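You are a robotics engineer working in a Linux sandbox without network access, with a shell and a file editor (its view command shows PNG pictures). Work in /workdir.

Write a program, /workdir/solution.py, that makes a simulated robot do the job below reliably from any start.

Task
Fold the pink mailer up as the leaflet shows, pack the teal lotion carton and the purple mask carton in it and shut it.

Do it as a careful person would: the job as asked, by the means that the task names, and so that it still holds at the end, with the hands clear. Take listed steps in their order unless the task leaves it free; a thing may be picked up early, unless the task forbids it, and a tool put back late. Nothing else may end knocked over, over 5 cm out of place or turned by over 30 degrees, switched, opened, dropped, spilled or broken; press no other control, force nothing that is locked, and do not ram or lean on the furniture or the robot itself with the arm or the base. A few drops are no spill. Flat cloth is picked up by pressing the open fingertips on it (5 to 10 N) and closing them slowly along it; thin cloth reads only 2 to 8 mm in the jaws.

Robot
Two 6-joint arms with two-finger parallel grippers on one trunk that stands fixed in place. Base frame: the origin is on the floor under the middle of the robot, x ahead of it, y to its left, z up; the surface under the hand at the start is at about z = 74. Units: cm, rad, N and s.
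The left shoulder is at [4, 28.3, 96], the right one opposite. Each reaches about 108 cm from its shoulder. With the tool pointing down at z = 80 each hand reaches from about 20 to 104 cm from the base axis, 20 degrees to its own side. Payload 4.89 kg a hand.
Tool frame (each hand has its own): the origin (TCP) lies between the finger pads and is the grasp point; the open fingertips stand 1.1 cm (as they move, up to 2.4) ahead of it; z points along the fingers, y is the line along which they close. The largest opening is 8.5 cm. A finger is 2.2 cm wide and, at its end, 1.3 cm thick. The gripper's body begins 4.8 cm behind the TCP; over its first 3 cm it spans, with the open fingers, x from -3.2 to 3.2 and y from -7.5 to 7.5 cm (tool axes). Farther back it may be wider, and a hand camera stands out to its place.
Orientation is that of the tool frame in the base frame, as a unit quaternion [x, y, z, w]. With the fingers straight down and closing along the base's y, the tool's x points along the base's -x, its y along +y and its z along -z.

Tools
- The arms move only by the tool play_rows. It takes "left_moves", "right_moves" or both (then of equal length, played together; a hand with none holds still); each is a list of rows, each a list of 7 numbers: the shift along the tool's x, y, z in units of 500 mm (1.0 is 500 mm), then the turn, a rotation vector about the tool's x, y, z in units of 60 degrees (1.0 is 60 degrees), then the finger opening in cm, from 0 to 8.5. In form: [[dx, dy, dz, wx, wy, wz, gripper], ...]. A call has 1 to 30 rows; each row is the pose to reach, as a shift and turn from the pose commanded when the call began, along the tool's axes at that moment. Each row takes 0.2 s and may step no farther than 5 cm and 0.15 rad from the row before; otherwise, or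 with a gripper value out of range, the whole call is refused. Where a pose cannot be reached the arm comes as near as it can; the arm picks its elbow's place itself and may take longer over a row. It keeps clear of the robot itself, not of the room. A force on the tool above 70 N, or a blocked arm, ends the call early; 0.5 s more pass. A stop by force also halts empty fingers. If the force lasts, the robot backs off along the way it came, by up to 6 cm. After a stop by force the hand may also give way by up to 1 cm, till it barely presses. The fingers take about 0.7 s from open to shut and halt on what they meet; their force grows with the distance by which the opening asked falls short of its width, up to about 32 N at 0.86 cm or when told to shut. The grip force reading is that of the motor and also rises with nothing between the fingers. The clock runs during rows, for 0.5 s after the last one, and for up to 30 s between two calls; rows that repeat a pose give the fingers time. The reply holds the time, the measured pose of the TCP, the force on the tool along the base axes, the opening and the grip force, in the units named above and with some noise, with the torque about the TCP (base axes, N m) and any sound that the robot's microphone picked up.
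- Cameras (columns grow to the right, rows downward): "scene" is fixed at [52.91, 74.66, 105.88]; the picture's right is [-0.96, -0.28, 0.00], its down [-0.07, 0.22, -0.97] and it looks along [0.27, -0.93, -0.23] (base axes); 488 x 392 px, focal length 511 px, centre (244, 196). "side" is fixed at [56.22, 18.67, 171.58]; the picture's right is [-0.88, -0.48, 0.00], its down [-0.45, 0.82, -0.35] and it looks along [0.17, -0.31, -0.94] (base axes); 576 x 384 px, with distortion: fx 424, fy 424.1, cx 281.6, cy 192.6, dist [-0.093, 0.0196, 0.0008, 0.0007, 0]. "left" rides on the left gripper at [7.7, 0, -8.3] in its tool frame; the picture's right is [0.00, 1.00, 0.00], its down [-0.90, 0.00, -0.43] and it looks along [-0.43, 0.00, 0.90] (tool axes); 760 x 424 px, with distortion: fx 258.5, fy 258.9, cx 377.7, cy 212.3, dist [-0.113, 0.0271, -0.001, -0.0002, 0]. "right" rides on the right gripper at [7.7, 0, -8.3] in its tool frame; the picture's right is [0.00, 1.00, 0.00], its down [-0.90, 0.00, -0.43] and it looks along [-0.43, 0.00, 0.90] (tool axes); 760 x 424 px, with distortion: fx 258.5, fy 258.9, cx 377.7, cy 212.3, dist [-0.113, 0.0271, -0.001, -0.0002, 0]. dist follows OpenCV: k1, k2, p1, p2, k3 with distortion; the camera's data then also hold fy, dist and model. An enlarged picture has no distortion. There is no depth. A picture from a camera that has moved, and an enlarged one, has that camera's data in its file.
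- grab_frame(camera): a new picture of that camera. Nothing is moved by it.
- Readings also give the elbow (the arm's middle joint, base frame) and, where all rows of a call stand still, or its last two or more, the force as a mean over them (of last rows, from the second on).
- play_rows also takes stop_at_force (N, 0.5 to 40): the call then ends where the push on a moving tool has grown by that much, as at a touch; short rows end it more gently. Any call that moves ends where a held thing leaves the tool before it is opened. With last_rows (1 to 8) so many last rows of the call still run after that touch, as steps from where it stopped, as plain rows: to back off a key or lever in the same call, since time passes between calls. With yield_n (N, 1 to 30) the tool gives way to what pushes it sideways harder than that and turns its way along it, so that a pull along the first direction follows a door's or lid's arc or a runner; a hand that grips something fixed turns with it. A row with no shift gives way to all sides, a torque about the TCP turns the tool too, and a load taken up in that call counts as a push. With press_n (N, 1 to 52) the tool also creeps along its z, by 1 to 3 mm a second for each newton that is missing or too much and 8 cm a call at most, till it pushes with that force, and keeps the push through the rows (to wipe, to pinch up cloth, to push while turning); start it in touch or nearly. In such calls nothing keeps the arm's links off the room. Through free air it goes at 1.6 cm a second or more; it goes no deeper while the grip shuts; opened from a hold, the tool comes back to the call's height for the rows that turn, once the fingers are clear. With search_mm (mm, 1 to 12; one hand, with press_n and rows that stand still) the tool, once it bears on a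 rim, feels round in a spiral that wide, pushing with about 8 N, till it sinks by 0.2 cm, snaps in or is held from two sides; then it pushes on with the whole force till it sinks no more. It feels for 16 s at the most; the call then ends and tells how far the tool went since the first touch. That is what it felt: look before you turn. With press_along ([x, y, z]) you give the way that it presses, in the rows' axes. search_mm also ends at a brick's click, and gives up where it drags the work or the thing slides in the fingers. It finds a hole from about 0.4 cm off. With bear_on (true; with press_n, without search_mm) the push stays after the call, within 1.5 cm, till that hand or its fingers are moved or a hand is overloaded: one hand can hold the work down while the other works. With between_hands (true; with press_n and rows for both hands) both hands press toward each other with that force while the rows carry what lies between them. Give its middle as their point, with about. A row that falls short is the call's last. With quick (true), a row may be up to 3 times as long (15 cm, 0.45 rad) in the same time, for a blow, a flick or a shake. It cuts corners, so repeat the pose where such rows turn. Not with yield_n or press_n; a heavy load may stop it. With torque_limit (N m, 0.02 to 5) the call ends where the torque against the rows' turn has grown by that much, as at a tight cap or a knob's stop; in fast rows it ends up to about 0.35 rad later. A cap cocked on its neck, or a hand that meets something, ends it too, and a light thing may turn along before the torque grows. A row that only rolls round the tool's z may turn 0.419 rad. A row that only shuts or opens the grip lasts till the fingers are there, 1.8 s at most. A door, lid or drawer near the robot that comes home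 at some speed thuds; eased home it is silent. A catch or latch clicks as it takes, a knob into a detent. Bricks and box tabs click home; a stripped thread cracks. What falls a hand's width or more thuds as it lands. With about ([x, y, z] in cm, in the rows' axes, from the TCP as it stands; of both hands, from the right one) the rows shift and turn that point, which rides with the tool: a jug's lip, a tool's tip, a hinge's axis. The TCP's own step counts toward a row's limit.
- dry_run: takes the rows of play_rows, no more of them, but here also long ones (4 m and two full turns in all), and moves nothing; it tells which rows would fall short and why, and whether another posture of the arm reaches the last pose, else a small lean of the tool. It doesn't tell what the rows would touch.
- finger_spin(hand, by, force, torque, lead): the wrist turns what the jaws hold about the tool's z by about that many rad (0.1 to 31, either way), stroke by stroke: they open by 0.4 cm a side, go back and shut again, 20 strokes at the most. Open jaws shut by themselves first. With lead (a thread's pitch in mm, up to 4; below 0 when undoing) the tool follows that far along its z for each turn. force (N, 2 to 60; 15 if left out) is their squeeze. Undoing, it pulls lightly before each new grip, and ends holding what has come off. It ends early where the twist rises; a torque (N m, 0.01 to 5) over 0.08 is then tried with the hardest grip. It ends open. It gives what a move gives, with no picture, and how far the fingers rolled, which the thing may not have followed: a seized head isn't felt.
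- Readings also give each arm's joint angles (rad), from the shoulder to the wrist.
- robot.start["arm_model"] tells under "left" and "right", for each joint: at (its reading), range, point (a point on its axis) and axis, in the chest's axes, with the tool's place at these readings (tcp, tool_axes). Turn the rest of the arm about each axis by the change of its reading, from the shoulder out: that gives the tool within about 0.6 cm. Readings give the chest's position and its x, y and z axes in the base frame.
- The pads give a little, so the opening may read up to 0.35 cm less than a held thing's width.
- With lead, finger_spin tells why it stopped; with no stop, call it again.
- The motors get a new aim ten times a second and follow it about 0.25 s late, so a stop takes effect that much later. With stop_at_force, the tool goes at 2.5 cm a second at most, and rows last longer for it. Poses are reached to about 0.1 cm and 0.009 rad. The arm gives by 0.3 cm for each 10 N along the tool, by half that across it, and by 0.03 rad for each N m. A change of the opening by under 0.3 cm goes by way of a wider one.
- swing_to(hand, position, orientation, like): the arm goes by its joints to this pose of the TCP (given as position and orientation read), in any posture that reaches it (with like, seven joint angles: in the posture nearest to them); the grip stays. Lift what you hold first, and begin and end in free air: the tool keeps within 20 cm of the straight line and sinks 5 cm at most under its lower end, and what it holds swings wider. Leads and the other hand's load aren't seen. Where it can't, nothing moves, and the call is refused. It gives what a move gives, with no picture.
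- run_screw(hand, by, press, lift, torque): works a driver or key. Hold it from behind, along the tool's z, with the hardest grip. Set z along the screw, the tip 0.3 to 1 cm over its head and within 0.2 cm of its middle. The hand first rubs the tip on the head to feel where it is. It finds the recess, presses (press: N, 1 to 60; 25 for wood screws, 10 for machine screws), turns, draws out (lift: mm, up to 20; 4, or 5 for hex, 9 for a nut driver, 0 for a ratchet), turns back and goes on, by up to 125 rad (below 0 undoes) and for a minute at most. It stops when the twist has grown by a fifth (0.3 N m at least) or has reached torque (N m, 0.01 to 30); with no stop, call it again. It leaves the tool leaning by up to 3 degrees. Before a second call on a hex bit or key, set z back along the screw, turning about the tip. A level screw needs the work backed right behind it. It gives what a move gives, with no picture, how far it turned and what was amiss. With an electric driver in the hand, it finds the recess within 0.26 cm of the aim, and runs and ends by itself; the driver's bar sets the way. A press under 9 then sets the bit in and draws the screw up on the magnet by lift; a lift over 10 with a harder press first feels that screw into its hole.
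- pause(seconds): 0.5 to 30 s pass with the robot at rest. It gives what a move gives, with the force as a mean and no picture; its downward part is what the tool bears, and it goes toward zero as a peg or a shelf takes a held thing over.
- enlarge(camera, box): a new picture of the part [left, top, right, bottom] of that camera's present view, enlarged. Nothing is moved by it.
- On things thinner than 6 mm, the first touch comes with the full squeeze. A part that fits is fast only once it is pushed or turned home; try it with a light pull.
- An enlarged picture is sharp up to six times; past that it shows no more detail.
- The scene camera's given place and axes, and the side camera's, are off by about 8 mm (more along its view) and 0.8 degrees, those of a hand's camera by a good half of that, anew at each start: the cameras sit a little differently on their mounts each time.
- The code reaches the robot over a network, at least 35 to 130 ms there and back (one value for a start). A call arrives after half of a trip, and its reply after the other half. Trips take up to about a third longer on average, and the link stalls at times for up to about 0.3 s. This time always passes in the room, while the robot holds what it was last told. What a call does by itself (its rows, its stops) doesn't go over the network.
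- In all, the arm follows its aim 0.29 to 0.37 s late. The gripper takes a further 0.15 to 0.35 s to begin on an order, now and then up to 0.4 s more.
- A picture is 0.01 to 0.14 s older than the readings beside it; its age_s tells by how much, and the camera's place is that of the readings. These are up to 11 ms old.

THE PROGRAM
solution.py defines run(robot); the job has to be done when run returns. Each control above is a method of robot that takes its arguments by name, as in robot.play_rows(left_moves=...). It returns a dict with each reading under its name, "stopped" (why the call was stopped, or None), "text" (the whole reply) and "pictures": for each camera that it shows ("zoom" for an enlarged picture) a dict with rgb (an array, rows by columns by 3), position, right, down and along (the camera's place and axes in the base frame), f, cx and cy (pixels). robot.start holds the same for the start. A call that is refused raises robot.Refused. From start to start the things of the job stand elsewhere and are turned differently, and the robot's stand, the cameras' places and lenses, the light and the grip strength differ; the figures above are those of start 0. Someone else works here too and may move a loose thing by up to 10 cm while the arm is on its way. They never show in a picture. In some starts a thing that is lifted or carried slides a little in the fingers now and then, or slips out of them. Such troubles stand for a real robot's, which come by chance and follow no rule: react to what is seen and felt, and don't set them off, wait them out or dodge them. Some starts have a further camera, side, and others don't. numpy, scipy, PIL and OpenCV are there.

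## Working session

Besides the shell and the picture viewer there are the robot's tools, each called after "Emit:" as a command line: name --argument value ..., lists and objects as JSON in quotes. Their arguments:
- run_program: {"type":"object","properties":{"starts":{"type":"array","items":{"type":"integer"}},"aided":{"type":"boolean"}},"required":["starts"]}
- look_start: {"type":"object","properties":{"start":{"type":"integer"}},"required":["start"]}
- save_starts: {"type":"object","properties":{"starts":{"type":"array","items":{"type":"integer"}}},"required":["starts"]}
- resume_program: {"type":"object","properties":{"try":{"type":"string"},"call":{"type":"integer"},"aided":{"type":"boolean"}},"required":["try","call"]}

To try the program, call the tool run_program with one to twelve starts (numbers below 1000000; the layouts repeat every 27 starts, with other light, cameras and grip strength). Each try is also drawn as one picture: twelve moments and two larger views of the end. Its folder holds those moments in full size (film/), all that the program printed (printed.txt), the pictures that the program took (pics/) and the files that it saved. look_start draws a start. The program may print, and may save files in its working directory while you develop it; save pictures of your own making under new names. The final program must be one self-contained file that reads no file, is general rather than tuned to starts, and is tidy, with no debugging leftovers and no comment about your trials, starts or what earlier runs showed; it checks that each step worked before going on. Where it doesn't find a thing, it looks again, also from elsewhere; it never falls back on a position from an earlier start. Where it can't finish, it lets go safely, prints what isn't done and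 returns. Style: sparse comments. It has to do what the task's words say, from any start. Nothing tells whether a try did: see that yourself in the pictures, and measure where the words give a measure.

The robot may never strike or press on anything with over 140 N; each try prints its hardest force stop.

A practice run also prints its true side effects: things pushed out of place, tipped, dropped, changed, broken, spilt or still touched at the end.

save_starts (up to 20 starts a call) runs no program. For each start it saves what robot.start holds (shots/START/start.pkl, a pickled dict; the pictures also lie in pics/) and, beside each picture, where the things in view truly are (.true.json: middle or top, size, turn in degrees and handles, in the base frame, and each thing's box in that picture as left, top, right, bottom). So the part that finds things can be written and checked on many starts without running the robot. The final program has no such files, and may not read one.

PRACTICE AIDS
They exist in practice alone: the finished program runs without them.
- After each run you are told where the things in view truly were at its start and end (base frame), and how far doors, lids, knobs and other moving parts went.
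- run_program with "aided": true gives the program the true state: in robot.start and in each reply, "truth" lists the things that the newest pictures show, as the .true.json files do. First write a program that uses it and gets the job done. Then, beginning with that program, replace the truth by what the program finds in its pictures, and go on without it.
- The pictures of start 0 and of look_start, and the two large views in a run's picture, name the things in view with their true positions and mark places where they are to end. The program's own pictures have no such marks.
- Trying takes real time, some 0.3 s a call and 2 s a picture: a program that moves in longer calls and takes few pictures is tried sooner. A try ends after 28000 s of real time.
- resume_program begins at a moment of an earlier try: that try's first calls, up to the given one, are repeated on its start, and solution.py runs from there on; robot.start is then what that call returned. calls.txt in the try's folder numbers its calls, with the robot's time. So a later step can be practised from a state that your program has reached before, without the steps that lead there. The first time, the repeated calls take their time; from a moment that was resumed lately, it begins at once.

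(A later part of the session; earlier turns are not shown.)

View /workdir/m.png

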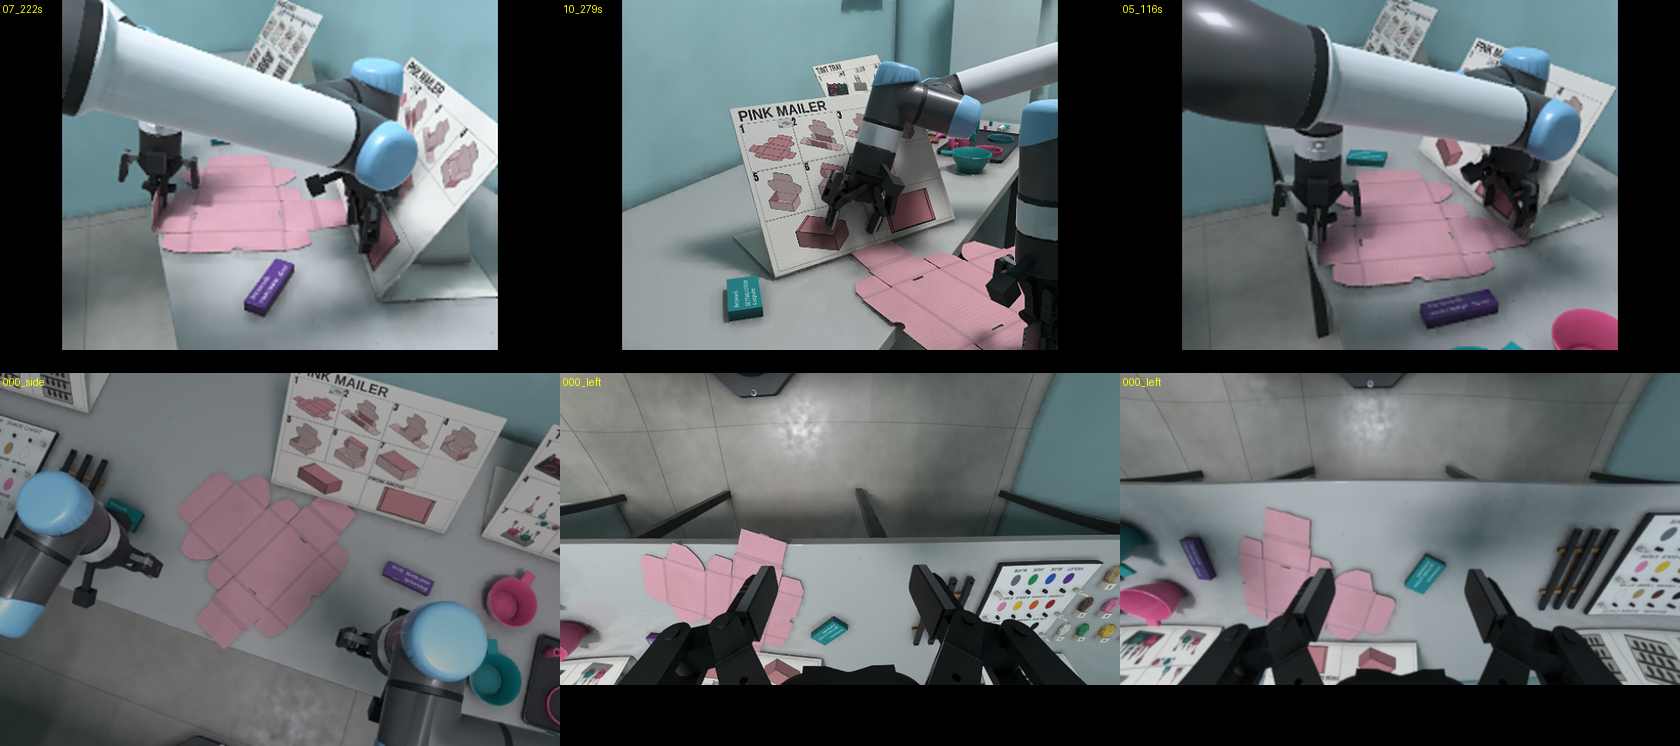

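```bash
cd /workdir && sed -n '/def slip_off/,/def pull_free/p' dev/job_v65.py | head -75; grep -E "SLIP|slip" runs/065_start14/log.txt | cut -c1-175 | sed -n '1,26p'
```

```text
    def slip_off(self):
        """A side wall's tab hooks behind the board: a fingertip stops the wall's edge while the stand is pushed along it."""
        arms, blank = self.arms, place_of(self.mailer)
        wall = blank.on(1 if blank.local(self.catch_point())[0] > 0 else -1)
        side = 1 if place_of(self.leaflet).local(wall.at(21.5, 0, 0))[0] > 0 else -1
        frame, pusher, holder = place_of(self.leaflet).on(side), HAND[side], HAND[-side]
        x, y, _ = frame.local(MAILER.rim(self.mailer)).T
        edge, tab = x[(np.abs(y + 1.8) < 1.3) & (np.abs(x - frame.local(wall.at(21.5, 0, 0))[0]) < 9)].min(), frame.local(wall.at(21.5, 0, 0))[0]
        stops = [against(frame.at(edge - 2, -1.6, 0), UP, frame.tool(-90, lean, -90)) for lean in (12, 25, 40)]
        stop = next((pose for pose in stops if arms.reaches(holder, shifted(pose, 9 * UP), pose)), stops[-1])
        ends = [against(frame.at(21, .7, 1.6), frame.dir(1, 0, 0), frame.tool(toward, 45)) for toward in (-15, -45)]
        end = next((pose for pose in ends if arms.reaches(pusher, shifted(pose, frame.dir(3, 0, 9)), pose, shifted(pose, frame.dir(tab - 24, 0, 0)))), ends[-1])
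        arms.go(pusher, shifted(end, frame.dir(4, -6, 9)), shifted(end, frame.dir(3, 0, 0)))
        arms.go(holder, shifted(stop, frame.dir(0, -3, 9)), shifted(stop, 1 * UP), settle=1)
        arms.bear(holder, 22)
        way, gone, step, push = frame.dir(-1, 0, 0), 0, 1.5, 0
        _log('  NOTE slip side', side, 'tab', round(tab, 1), 'edge', round(edge, 1), 'skew', round(wrap(frame.yaw - blank.yaw)) % 180, self.catch())
        for _ in range(45):
            gone += step
            stopped = arms.move({pusher: [shifted(end, gone * way)]}, step=.5, settle=2)
            push = -arms.force(pusher) @ way
            _log(f"  PULL 0 0:{gone - push / 22:.1f} P{push:.0f},{arms.force(holder) @ way:.0f},{arms.force(pusher) @ frame.dir(0, 1, 0):.0f},{arms.force(pusher)[2]:.0f} z{arms.pose(holder)[0][2] - stop[0][2]:.2f} A{arms.force(holder)[2]:.0f} {arms.force(holder) @ frame.dir(0, 1, 0):.0f}", stopped or '')
            if stopped or gone - push / 22 > 24.5 - tab:
                break
            step = np.clip((54 - push) / 22, -.5, 1.2)
            if step < .15:
                arms.wait(4)
        _log(_snap(self, holder))
        arms.go(pusher, shifted(arms.aim[pusher], -3 * way), shifted(arms.aim[pusher], frame.dir(8, -4, 10)), step=2)
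        self.lift_off(holder)
        self.leaflet.update(state_of(Place(frame.origin + (gone - push / 22) * way, frame.yaw)))
        self.see_both()
        _log('  NOTE slipped', self.catch())

    def push_leaflet(self):
        ahead = place_of(self.leaflet).dir(0, 1, 0)
        now, goal = ([on_board(state, 13 * side, 4.5, 45) for side in HAND] for state in (self.leaflet, self.home))
        self.arms.both(*([shifted(pose, 8 * UP - 5 * ahead), shifted(pose, -2 * ahead)] for pose in now))
        self.arms.move({h: [a, shifted(b, -.5 * ahead)] for h, a, b in zip(HANDS, now, goal)}, step=1, stop_at_force=20)
        self.leaflet = {**self.home, 'x': (self.home['x'] + self.leaflet['x']) / 2}
        self.arms.both(*([shifted(self.arms.aim[h], by) for by in (-3 * ahead, 8 * UP - 8 * ahead)] for h in HANDS))

    def flatten(self, wall):
        """One fingertip pins the blank while the other rocks down on the wall that served as a handle."""
        blank, overhang = place_of(self.mailer), self.edge - self.crease(wall).origin[0]
        if overhang > 1:
            return self.slide(Place(blank.origin + vec(overhang + 3, 0, 0), blank.yaw))
        frame = self.crease(wall).on(-1 if self.crease(wall).origin[1] > 0 else 1)
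        arms, hand, flat = self.arms, HAND[frame.side], tip(frame.at(0, .8, -.35), frame.tool(0, 0, 90), 7.5)
        way = [swung(flat, frame.at(0, 5.2, 0), np.cross(frame.dir(0, -1, 0), UP), a) for a in (36, 24, 12, 0)]
        arms.go(hand, shifted(way[0], 10 * UP), shifted(way[0], 2 * UP))
        arms.go(hand, *way, step=.6, turn=.08)
        arms.wait(8)
        self.lift_off(hand)

    def free_blank(self):
        def free():
            self.see_both()
            return not self.catch(.3 if self.mailer.get('front') else -.5)

        def back():
            self.see_both()
            return near(place_of(self.leaflet), place_of(self.home), 3.2, 12) or self.leaflet['x'] > self.home['x'] - 1

        if not self.catch():
            return
        try:
            self.persist('free the blank from the leaflet', self.pull_free, free)
        finally:
            if not back():
                self.persist('put the leaflet back', self.push_leaflet, back)
        for wall in HANDLES:
            if self.mailer.get(wall, 0) > 30:
                self.persist('flatten the blank', lambda: self.flatten(wall), lambda: free() and self.mailer[wall] < 30, 4)

#180 dry slip_off:1146 left_moves every row is in reach
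#181 dry slip_off:1148 right_moves every row is in reach
#182 t230 slip_off:1149 r[80.  -2.8 77.2] lF[0. 0. 1.]g0.01 rF[-0. -0. -0.]g0.01 | [72.0, 21.0, 74.2] 159 t0 lo=1 rt=6 ri=54   
#183 t235 slip_off:1150 l[90.8 21.2 77.5] lF[1. 0. 0.]g0.01 rF[-0. -0.  0.]g0.01 | [72.2, 21.0, 74.2] 158 t0 lo=2   
#184 t237 slip_off:1151 l[90.8 21.2 76.5] lF[-5.  1. 14.]g0.01 rF[ 0. -0.  0.]g0.01 | [72.3, 21.0, 74.2] 158 t0 lo=2   
  NOTE slip side 1 tab 6.3 edge 2.0 skew 82 (np.float64(8.635888484261397), np.float64(3.2364722070070617))
#185 t240 slip_off:1156 r[82.3  1.  77.4] lF[-2.  4. 21.]g0.01 rF[-3. -6.  2.]g0.01 | [73.3, 22.2, 74.2] 158 t0 lo=1   
#186 t242 slip_off:1156 r[82.7  1.4 77.4] lF[ 5. 10. 21.]g0.01 rF[ -9. -20.   2.]g0.01 | [73.6, 21.8, 74.2] 159 t0 lo=2   
#187 t244 slip_off:1156 r[83.3  2.2 77.4] lF[ 3. 20. 22.]g0.01 rF[-10. -25.   3.]g0.01 | [73.7, 19.8, 74.3] 168 t1 F=1 B=-1 li=5   
#188 t246 slip_off:1156 r[83.9  3.6 77.4] lF[-1.  9. 24.]g0.01 rF[ -6. -17.   3.]g0.01 | [74.4, 21.0, 74.3] 168 t1 F=1 B=-1 lt=4 li=1   
#189 t247 slip_off:1156 r[84.6  4.4 77.4] lF[ 2. 10. 22.]g0.01 rF[ -6. -20.   3.]g0.01 | [74.9, 21.6, 74.3] 169 t1 F=1 lt=4   
#190 t249 slip_off:1156 r[85.2  5.6 77.5] lF[ 2. 11. 22.]g0.01 rF[ -6. -20.   3.]g0.01 | [75.3, 22.5, 74.2] 169 t1 F=1 lt=8 li=-4   
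#191 t251 slip_off:1156 r[85.8  6.6 77.5] lF[-0. 11. 22.]g0.01 rF[ -5. -20.   4.]g0.01 | [75.8, 23.2, 74.2] 170 t1 F=1 lt=11 li=-7   
#192 t253 slip_off:1156 r[86.2  8.4 77.3] lF[-3.  6. 22.]g0.01 rF[-1. -4.  1.]g0.01 | [76.5, 24.4, 74.2] 168 t1 F=1 lt=8 li=-3   
#193 t255 slip_off:1156 r[86.9  9.4 77.2] lF[-3.  2. 22.]g0.01 rF[-0.  0.  0.]g0.01 | [76.7, 24.3, 74.2] 168 t1 lt=11 li=-6   
#194 t257 slip_off:1156 r[87.4 10.5 77.2] lF[-3.  3. 23.]g0.01 rF[-1.  0.  0.]g0.01 | [76.9, 24.3, 74.2] 168 t1 B=-1 lt=9 li=-4   
#195 t259 slip_off:1156 r[88.  11.5 77.2] lF[-3.  3. 22.]g0.01 rF[-1.  0.  1.]g0.01 | [77.1, 24.3, 74.2] 168 t1 F=1 lt=9 li=-4   
#196 t261 slip_off:1156 r[88.7 12.7 77.2] lF[-3.  2. 22.]g0.01 rF[-1.  0.  1.]g0.01 | [77.3, 24.3, 74.2] 168 t1 lt=7 li=-3   
#197 t262 slip_off:1156 r[89.2 13.7 77.2] lF[-3.  2. 22.]g0.01 rF[-1.  0.  1.]g0.01 | [77.5, 24.3, 74.2] 168 t1 F=1 lt=9 li=-4   
#198 t264 slip_off:1156 r[89.7 14.7 77.2] lF[-3.  2. 22.]g0.01 rF[-1.  0.  1.]g0.01 | [77.7, 24.3, 74.2] 168 t1 lt=9 li=-4   
#199 t266 slip_off:1156 r[90.3 15.8 77.3] lF[-3.  1. 22.]g0.01 rF[-0. -0.  1.]g0.01 | [77.8, 24.4, 74.2] 167 t1 lt=9 li=-4   
#202 t267 slip_off:1165 r[90.4 15.8 77.2] lF[0. 0. 2.]g0.01 rF[ 0.  1. -0.]g0.01 | [77.9, 24.4, 74.2] 167 t1 lt=4   STOP stopped in row 1 (left hand): the force on the tool pa
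```

```bash
cd /workdir && for s in 13 40 22; do echo == $s; awk '/take_wall/{f=1} f{print} /PRINT/{if(f)exit}' runs/066_start$s/log.txt | cut -c1-175 | head -14; done; sed -n '/def pinch/,/^$/p;/def lift_off/,/^$/p' dev/job.py
```

```text
== 13
#22 t45 take_wall:990 l[50.   2.6 85. ] lF[-0. -1. -0.]g8.48 rF[ 0.  0. -0.]g0.01 | [61.2, -0.5, 74.2] -138 t0    
  SEE True n2 q[0.87] 0.1s [61.03 -0.54] -137.6  
   TRUE [61.2, -0.5, 74.2] -138 t0 
#25 t47 take_wall:995 l[49.7  2.6 76.1] lF[-1. -0. -0.]g8.48 rF[ 1. -1. -0.]g0.01 | [61.2, -0.5, 74.2] -138 t0    
#26 t49 take_wall:996 l[50.9  1.4 78.1] lF[ 1. -1.  3.]g0.74 rF[-0. -0.  0.]g0.01 | [62.2, -1.9, 74.2] -136 t0 F=35 B=1   
#27 t50 take_wall:997 l[50.9  1.4 78.2] lF[-1.  0.  6.]g0.74 rF[-0.  0.  0.]g0.01 | [62.2, -2.0, 74.2] -136 t0 F=34 B=1   
#28 t54 take_wall:999 l[55.3 -0.7 79.9] lF[-3.  0.  6.]g1.11 rF[ 0.  0. -1.]g0.01 | [65.6, -3.4, 74.2] -137 t0 F=45 B=1   
#29 t54 pinch:1287 l[55.3 -0.7 79.7] lF[-1.  1.  4.]g0.98 rF[ 0.  0. -0.]g0.01 | [66.0, -3.6, 74.2] -137 t0 F=39 B=1   
PRINT free the blank from the leaflet: the card is not between the fingers
== 40
#33 t58 take_wall:990 l[48.1  2.4 85.3] lF[ 1. -0.  0.]g8.51 rF[-1. -0. -0.]g0.01 | [59.1, -0.4, 74.2] -136 t0    
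  SEE True n2 q[0.86] 0.1s [59.04 -0.44] -136.2  
   TRUE [59.1, -0.4, 74.2] -136 t0 
#36 t59 take_wall:995 l[48.1  2.5 76.2] lF[-0.  0.  1.]g8.51 rF[-1. -0. -0.]g0.01 | [59.1, -0.4, 74.2] -136 t0    
#37 t62 take_wall:996 l[48.9  1.  78.3] lF[ 1. -0.  2.]g0.68 rF[ 0. -0.  0.]g0.01 | [60.1, -1.9, 74.2] -134 t0 F=38 B=1   
#38 t63 take_wall:997 l[48.9  1.  78.4] lF[-1.  0.  5.]g0.65 rF[-0.  0. -0.]g0.01 | [60.1, -2.0, 74.2] -134 t0 F=38 B=1   
#39 t67 take_wall:999 l[55.4 -1.1 80.1] lF[0. 1. 1.]g0.99 rF[-1. -0. -1.]g0.01 | [65.8, -3.5, 74.2] -136 t0 F=46 B=2   
#40 t68 pinch:1287 l[55.4 -1.1 80. ] lF[-2.  0.  3.]g0.84 rF[ 0. -0.  0.]g0.01 | [66.1, -3.6, 74.2] -136 t0 F=42 B=2   
PRINT free the blank from the leaflet: the card is not between the fingers
== 22
#70 t124 take_wall:990 r[48.8 -2.4 85.2] lF[ 1.  0. -0.]g0.00 rF[ 0. -1.  1.]g8.51 | [60.9, -4.3, 74.2] -67 t1 ro=-1   
  SEE True n2 q[0.62] 0.1s [61.51 -4.36] -66.6  
   TRUE [61.0, -4.3, 74.3] -67 t1 L=1 T=-2 ro=-1
#73 t126 take_wall:995 r[52.1 -2.7 76.3] lF[ 0. -0.  0.]g0.00 rF[-0. -1.  1.]g8.51 | [61.8, -4.3, 74.3] -67 t1 ro=-1   
#74 t129 take_wall:996 r[53.6 -2.2 78.1] lF[-0.  0.  0.]g0.00 rF[-2. -1. -1.]g0.97 | [65.8, -2.8, 74.6] -70 t3 F=18 B=3 ro=-1   
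#75 t130 take_wall:997 r[53.6 -2.2 78.2] lF[-0. -0.  0.]g0.00 rF[ 1. -1.  2.]g0.86 | [65.7, -2.8, 74.4] -70 t2 F=22 B=2 ro=-1   
#76 t133 take_wall:999 r[56.2 -1.  80.1] lF[0. 0. 0.]g0.00 rF[-1.  1. -0.]g0.03 | [68.1, -1.8, 74.3] -70 t1 F=10 ro=-1   STOP stopped in row 10 (right hand): the held thing le
#77 t134 take_wall:999 r[56.3 -1.1 79.8] lF[-1. -1. -0.]g0.00 rF[-0.  0. -0.]g0.03 | [68.8, -1.8, 74.3] -70 t1 F=10 ro=-1   
#78 t135 pinch:1287 r[56.3 -1.1 79.9] lF[-0. -0. -0.]g0.00 rF[0. 0. 0.]g0.03 | [69.6, -1.9, 74.3] -71 t1 F=10   
PRINT free the blank from the leaflet: the card is not between the fingers
    def pinch(self, hand):
        if not .1 < self.arms.grip(hand, SHUT) < .7:
            raise Trouble('the card is not between the fingers')

    def lift_off(self, hand):
        pose = self.arms.aim[hand]
        self.arms.go(hand, shifted(pose, .8 * UP), shifted(pose, 2 * UP), shifted(backed(pose, 6), 8 * UP))
```

```bash
cd /workdir && for s in 13 40 17 0 23 22; do echo == $s; grep -E "take_wall|pinch:" runs/066_start$s/log.txt | tail -8 | head -6 | sed -E 's/ [lr]F\[[^]]*\]g(0\.0[01]|8\.5.)//' | cut -c1-140; done
```

```text
== 13
#80 t136 take_wall:1001 l[55.6 -5.3 76.7] lF[ 2. -2. 11.]g0.97 | [63.4, -5.3, 74.2] -134 t0 F=81 B=2   
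#81 t138 pinch:1287 l[55.6 -5.3 76.7] lF[ 1. -3. 10.]g0.33 | [63.1, -5.1, 74.1] -135 t0 F=89 B=2   
#85 t143 retake_wall:1009 l[54.9 -4.6 76.9] lF[ 0. -0.  0.]g8.01 | [63.3, -5.4, 74.2] -135 t1 F=54   
#86 t146 retake_wall:1010 l[60.6 -0.2 76.7] lF[-1.  2.  6.]g1.07 | [63.2, -5.4, 74.1] -135 t0 F=82 B=2   
#87 t147 pinch:1287 l[60.7 -0.2 76.7] lF[-0. -0.  5.]g0.30 | [62.9, -5.3, 74.1] -135 t0 F=90 B=2   
#134 t347 retake_wall:1009 l[55.8  3.3 77.6] lF[-0. -0.  0.]g8.05 | [62.3, 0.7, 74.2] -135 t0 F=57   
== 40
#97 t162 retake_wall:1010 l[60.9 -0.1 77.2] lF[0. 0. 9.]g0.29 | [63.1, -5.4, 74.2] -133 t0 F=90 B=2   
#98 t163 pinch:1287 l[60.9 -0.1 77.2] lF[-0.  0.  7.]g0.29 | [63.0, -5.4, 74.2] -133 t0 F=90 B=2   
#120 t233 retake_wall:1009 l[57.7  2.2 77.5] lF[-0.  0.  0.]g8.09 | [61.7, -2.2, 74.2] -133 t0 F=57   
#121 t236 retake_wall:1010 l[59.7  3.  77.1] lF[ 0. -1.  1.]g0.32 | [61.7, -2.4, 74.2] -132 t0 F=89   
#122 t237 pinch:1287 l[59.7  3.  77.1] lF[-2.  0.  5.]g0.32 | [61.7, -2.4, 74.2] -132 t0 F=89   
#151 t387 retake_wall:1009 l[56.7  5.3 77.6] lF[ 0. -0.  0.]g8.04 | [62.3, 1.5, 74.2] -133 t0 F=57   
== 17
#59 t99 take_wall:1001 r[60.8 16.7 76.7] rF[ 1. -0.  6.]g0.91 | [67.6, 14.4, 74.2] -68 t0 F=82 B=1 L=-1   
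#60 t100 pinch:1287 r[60.7 16.8 76.7] rF[2. 0. 6.]g0.32 | [67.3, 14.3, 74.2] -68 t0 F=89 B=1 L=-1   
#64 t106 retake_wall:1009 r[59.9 16.4 77.1] rF[ 0. -0.  0.]g7.98 | [67.8, 14.5, 74.3] -68 t1 F=55   
#65 t108 retake_wall:1010 r[63.  11.5 76.9] rF[ 0. -2.  5.]g0.31 | [67.3, 14.5, 74.2] -68 t0 F=89 B=2   
#66 t109 pinch:1287 r[63.  11.4 76.9] rF[-0.  0.  5.]g0.28 | [67.3, 14.5, 74.2] -68 t0 F=90 B=1   
#127 t416 retake_wall:1009 r[57.2  9.7 77.6] rF[ 0. -0.  0.]g8.00 | [63.5, 11.5, 74.2] -67 t0 F=57   
== 0
#27 t53 take_wall:999 r[60.5 -2.9 79.9] lF[-0. -0.  0.]g0.02 rF[-2.  2.  1.]g0.30 | [68.0, -5.1, 74.3] -58 t1 F=89 B=1   
#28 t54 pinch:1287 r[60.5 -3.  79.9] lF[ 0. -0.  0.]g0.02 rF[-1.  0.  1.]g0.30 | [68.0, -5.2, 74.4] -58 t1 F=88 B=1   
#29 t58 take_wall:1001 r[60.6 -2.9 76.7] lF[ 0. -0. -0.]g0.02 rF[1. 1. 7.]g0.90 | [67.9, -4.4, 74.2] -59 t0 F=82   
#30 t59 pinch:1287 r[60.6 -2.9 76.7] lF[-0. -0. -0.]g0.02 rF[0. 1. 8.]g0.34 | [67.6, -4.5, 74.2] -59 t0 F=90   
#34 t66 retake_wall:1009 r[59.8 -3.4 77.1] rF[0. 0. 0.]g8.01 | [67.6, -4.2, 74.2] -59 t1 F=55   
#35 t68 retake_wall:1010 r[63.1 -7.2 76.8] rF[-0.  0.  6.]g0.30 | [67.2, -3.9, 74.2] -59 t0 F=90   
== 23
#74 t135 pinch:1287 l[61.  28.7 76.9] lF[ 1. -0.  5.]g0.28 | [62.6, 23.2, 74.2] -139 t0 F=90 T=-2 rbe=1   
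#82 t139 pinch:1287 l[57.3 28.5 76.9] lF[0. 1. 1.]g0.33 | [58.7, 23.3, 74.2] -138 t0 F=99 T=-2 rbe=1   
#110 t203 retake_wall:1009 l[50.4 32.6 77.6] lF[-0. -0.  0.]g7.99 | [53.5, 26.9, 74.1] -137 t0 F=57 rbe=1 lbe=1   
#111 t205 retake_wall:1010 l[53.2 34.1 77.3] lF[ 0. -0.  2.]g0.34 | [53.3, 27.0, 74.1] -136 t0 F=89 rbe=1 lbe=1   
#112 t206 pinch:1287 l[53.3 34.  77.3] lF[0. 1. 3.]g0.34 | [53.3, 27.0, 74.2] -137 t0 F=89 rbe=1 lbe=1   
#118 t210 pinch:1287 l[54.2 33.8 77.4] lF[-0.  0.  1.]g0.34 | [53.8, 27.1, 74.2] -137 t1 F=98 rbe=1 lbe=1   
== 22
#112 t198 retake_wall:1009 r[56.2 -0.2 77.3] rF[0. 0. 0.]g8.07 | [64.9, -1.5, 74.3] -62 t1 F=54 ro=-1   
#113 t201 retake_wall:1010 r[60.1 -5.2 77.1] rF[-6.  1. 12.]g0.34 | [64.4, -2.2, 74.2] -61 t0 F=90 B=1   
#114 t202 pinch:1287 r[60.1 -5.2 77.1] rF[-1. -1.  5.]g0.34 | [64.4, -2.3, 74.2] -61 t0 F=90 B=1   
#209 t325 pinch:1287 r[56.8 -6.6 77.2] rF[0. 0. 1.]g0.29 | [61.0, -4.2, 74.4] -61 t2 F=96 B=2 lbe=1   
#230 t352 pinch:1287 r[56.9 -6.8 77.3] rF[0. 0. 0.]g0.28 | [61.0, -4.4, 74.5] -61 t2 F=95 B=2   
#251 t379 pinch:1287 r[56.8 -6.9 77.4] rF[ 1. -0.  0.]g0.28 | [61.1, -4.6, 74.5] -61 t3 F=95 B=3   
```

```bash
cd /workdir && sed -n '/^class Plan/,$p' dev/see.py; sed -n 215,318p dev/job.py; sed -n '/^def search/,/^$/p' dev/see.py
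```

```text
class Plan:
    """Map of the table in half-centimetre cells."""
    grid = np.stack(np.meshgrid(np.arange(40, 115, .5), np.arange(-75, 75, .5)), -1)
    x, y = grid[..., 0], grid[..., 1]

    @classmethod
    def cells(cls, points):
        return (points[..., :2] - cls.grid[0, 0]) * 2

    @classmethod
    def cover(cls, shape, state):
        return shape.silhouette(cls.cells(shape.rim(state)), cls.x.shape) > 0

    @classmethod
    def local(cls, place):
        return np.moveaxis((cls.grid - place.origin[:2]) @ place.axes[:2, :2], -1, 0)

    @staticmethod
    def distance(mask):
        return cv2.distanceTransform((~mask).astype(np.uint8), cv2.DIST_L2, 5) / 2

    @classmethod
    def clutter(cls, views, top, known):
        """Cells that no view shows as bare table, apart from the known things."""
        bare = cls.distance(known) < 2
        for view in views:
            plain = (np.abs(view.red) < .16) & (np.abs(view.blue) < .16) & (view.light > .5)
            bare |= sample(plain.astype(np.float32), view.project(np.dstack([cls.grid, 0 * cls.x + top]))) > .5
        return cv2.morphologyEx((~bare).astype(np.uint8), cv2.MORPH_OPEN, np.ones((3, 3))) > 0

    def grasp_pose(self, carton, state, yaw, lean):
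        frame = place_of({**state, 'yaw': yaw - 90})
        return tip(frame.at(0, -max(lean - 15, 0) / 8, .35 + 1.1 * sin(lean)), frame.tool(-90, lean), carton.width)

    def choose_grasp(self, carton, state, leans):
        for hand, yaw, lean in self.grasps(carton, state, leans):
            pose = self.grasp_pose(carton, state, yaw, lean)
            if self.arms.reaches(hand, shifted(pose, 9 * UP), pose):
                return hand, yaw, lean

    def pick(self, carton, leans):
        """Take the carton across its width; gives the hand and the tool's lean."""
        arms, wide = self.arms, min(carton.width + 3, OPEN)
        state = self.cartons[carton]
        grasp = self.choose_grasp(carton, state, leans)
        if not grasp:
            raise Trouble(f'the {carton.name} is out of reach')
        hand, yaw, lean = grasp
        pose = (*self.grasp_pose(carton, state, yaw, lean)[:2], wide)
        arms.go(hand, shifted(pose, UP * 20 - 5 * vec(1, 0, 0)), shifted(pose, 9 * UP), settle=2)
        self.see_carton(carton, self.look(hand), 14)
        now = self.cartons[carton]
        yaw += (now['yaw'] - yaw + 90) % 180 - 90
        if np.hypot(now['x'] - state['x'], now['y'] - state['y']) > 2 or abs(yaw - grasp[1]) > 15:
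            raise Trouble(f'the {carton.name} has moved')
        pose = (*self.grasp_pose(carton, now, yaw, lean)[:2], wide)
        arms.go(hand, shifted(pose, 3 * UP), step=2.5)
        arms.ease(hand, pose)
        if abs(arms.grip(hand, carton.width - 1) - carton.width) > .55:
            arms.grip(hand, wide)
            raise Trouble(f'the {carton.name} is not in the fingers')
        self.taken = hand, arms.aim[hand]
        arms.shift(hand, 3.5 * UP, step=1.5, carrying=True)
        return hand, lean

    def work_zone(self):
        """Table cells over which the blank and the fingers will pass."""
        x, y = Plan.x - self.edge, Plan.y - self.spot.origin[1]
        zone = (np.abs(y) < 36) & (x < 12) | (np.hypot(x - 9.5, y) < 24.5)
        blank = place_of(self.mailer)
        for _ in range(8):
            way = self.plan_stroke(blank, self.reversed)[0]
            for blank in way:
                zone |= Plan.cover(MAILER, state_of(blank))
            if near(blank, self.reversed, 1, 2):
                break
        return zone

    def park(self, carton, zone):
        arms, state = self.arms, self.cartons[carton]
        room = np.minimum(Plan.distance(zone) - 1.5, Plan.distance(self.clutter) - 5.5)
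        if self.leaflet:
            x, y = Plan.local(place_of(self.leaflet))
            room = np.minimum(room, np.maximum(np.abs(x) - LEAFLET.width / 2, -y) - 10)
        for other in set(self.cartons) - {carton}:
            room = np.minimum(room, Plan.distance(Plan.cover(other, self.cartons[other])) - 4)
        spots = [{**state, 'x': self.edge + x, 'y': y, 'yaw': 0} for x in range(12, 27, 2) for y in range(-58, 59, 2)]
        spots.sort(key=lambda s: np.hypot(s['x'] - state['x'], s['y'] - state['y']) - 30 * min(room[Plan.cover(carton, s)].min(), 0))
        hand, lean = self.pick(carton, (carton.lean, 20, 30))
        spot = next((s for s in spots[:12] if arms.reaches(hand, self.grasp_pose(carton, s, 0, min(lean, carton.lean)))), spots[0])
        pose = (*self.grasp_pose(carton, spot, 0, lean)[:2], arms.aim[hand][2])
        arms.go(hand, shifted(pose, 3.5 * UP), shifted(pose, 1.5 * UP), step=2.5, carrying=True)
        arms.touch(hand, pose)
        self.cartons[carton], self.taken = spot, None
        arms.grip(hand, carton.width + 2)
        arms.shift(hand, 14 * UP)

    def set_aside(self, carton, zone):
        try:
            self.park(carton, zone)
        except Trouble as trouble:
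            print(f'move the {carton.name} aside: {trouble}')
            self.retreat()
        self.locate()
        self.see_leaflet(self.views)
        self.find_carton(carton, self.views)

    def clear_way(self):
        """Move aside each carton that is in the way or too far off for packing."""
        for carton in self.cartons:
            def clear():
                state = self.cartons[carton]
                return (Plan.distance(self.work_zone())[Plan.cover(carton, state)].min() > .5
                        and self.choose_grasp(carton, state, [carton.lean]))

            if not clear():
                self.persist(f'move the {carton.name} aside', lambda: self.set_aside(carton, self.work_zone()), clear, 4)

    def put_in(self, carton):
        """The teal carton goes on the floor against the back wall, the purple one across it."""
        arms = self.arms
        hand, _ = self.pick(carton, [carton.lean])
        side, grip = -1 if hand == 'left' else 1, arms.aim[hand][2]
        y, z, lean, roll = (.4, .78, 10, 0) if carton is TEAL else (-.5, 4.1, 20, 90)

        def at(frame, x, y, z):
            return (*tip(frame.at(x, y, z), frame.tool(-90, lean, roll), carton.width)[:2], grip)

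        frame = place_of(self.mailer).on(side)
        arms.go(hand, at(frame, 23, -1, 4.5), at(frame, 17, -1, 8.3), step=2.5, settle=2, carrying=True)
        self.see_mailer(self.look(HAND[-side]))
        frame = place_of(self.mailer).on(side)
        arms.go(hand, at(frame, 17, -1, 8.3), at(frame, 0, -1, 8.3), at(frame, 0, y, 7.8), step=2, carrying=True)
def search(shape, views, state, xs, ys, yaws):
    """Coarse place of a shape: its colour just inside the outline and none just outside."""
    poses = np.stack(np.meshgrid(xs, ys, yaws), -1).reshape(-1, 3, 1).astype(np.float32)
    tests = [(view, probes(shape, state, view), cv2.GaussianBlur(view.votes(shape.colour), (0, 0), 2)) for view in views]
    for stride, kept in ((len(views) + 1, 1000), (1, 1)):
        x, y, yaw = poses.transpose(1, 0, 2)
        score, c, s = np.zeros(len(poses)), cos(yaw), sin(yaw)
        for view, pairs, votes in tests:
            u, v, z = pairs[::stride].reshape(-1, 3).T
            if len(u):
                seen = sample(votes, view.project(np.stack([x + c * u - s * v, y + s * u + c * v, 0 * x + z], -1)))
                score += (seen[:, ::2] - seen[:, 1::2]).mean(1)
        poses = poses[np.argsort(-score)[:kept]]
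    return {**state, **dict(zip(('x', 'y', 'yaw'), map(float, poses.ravel())))}
```

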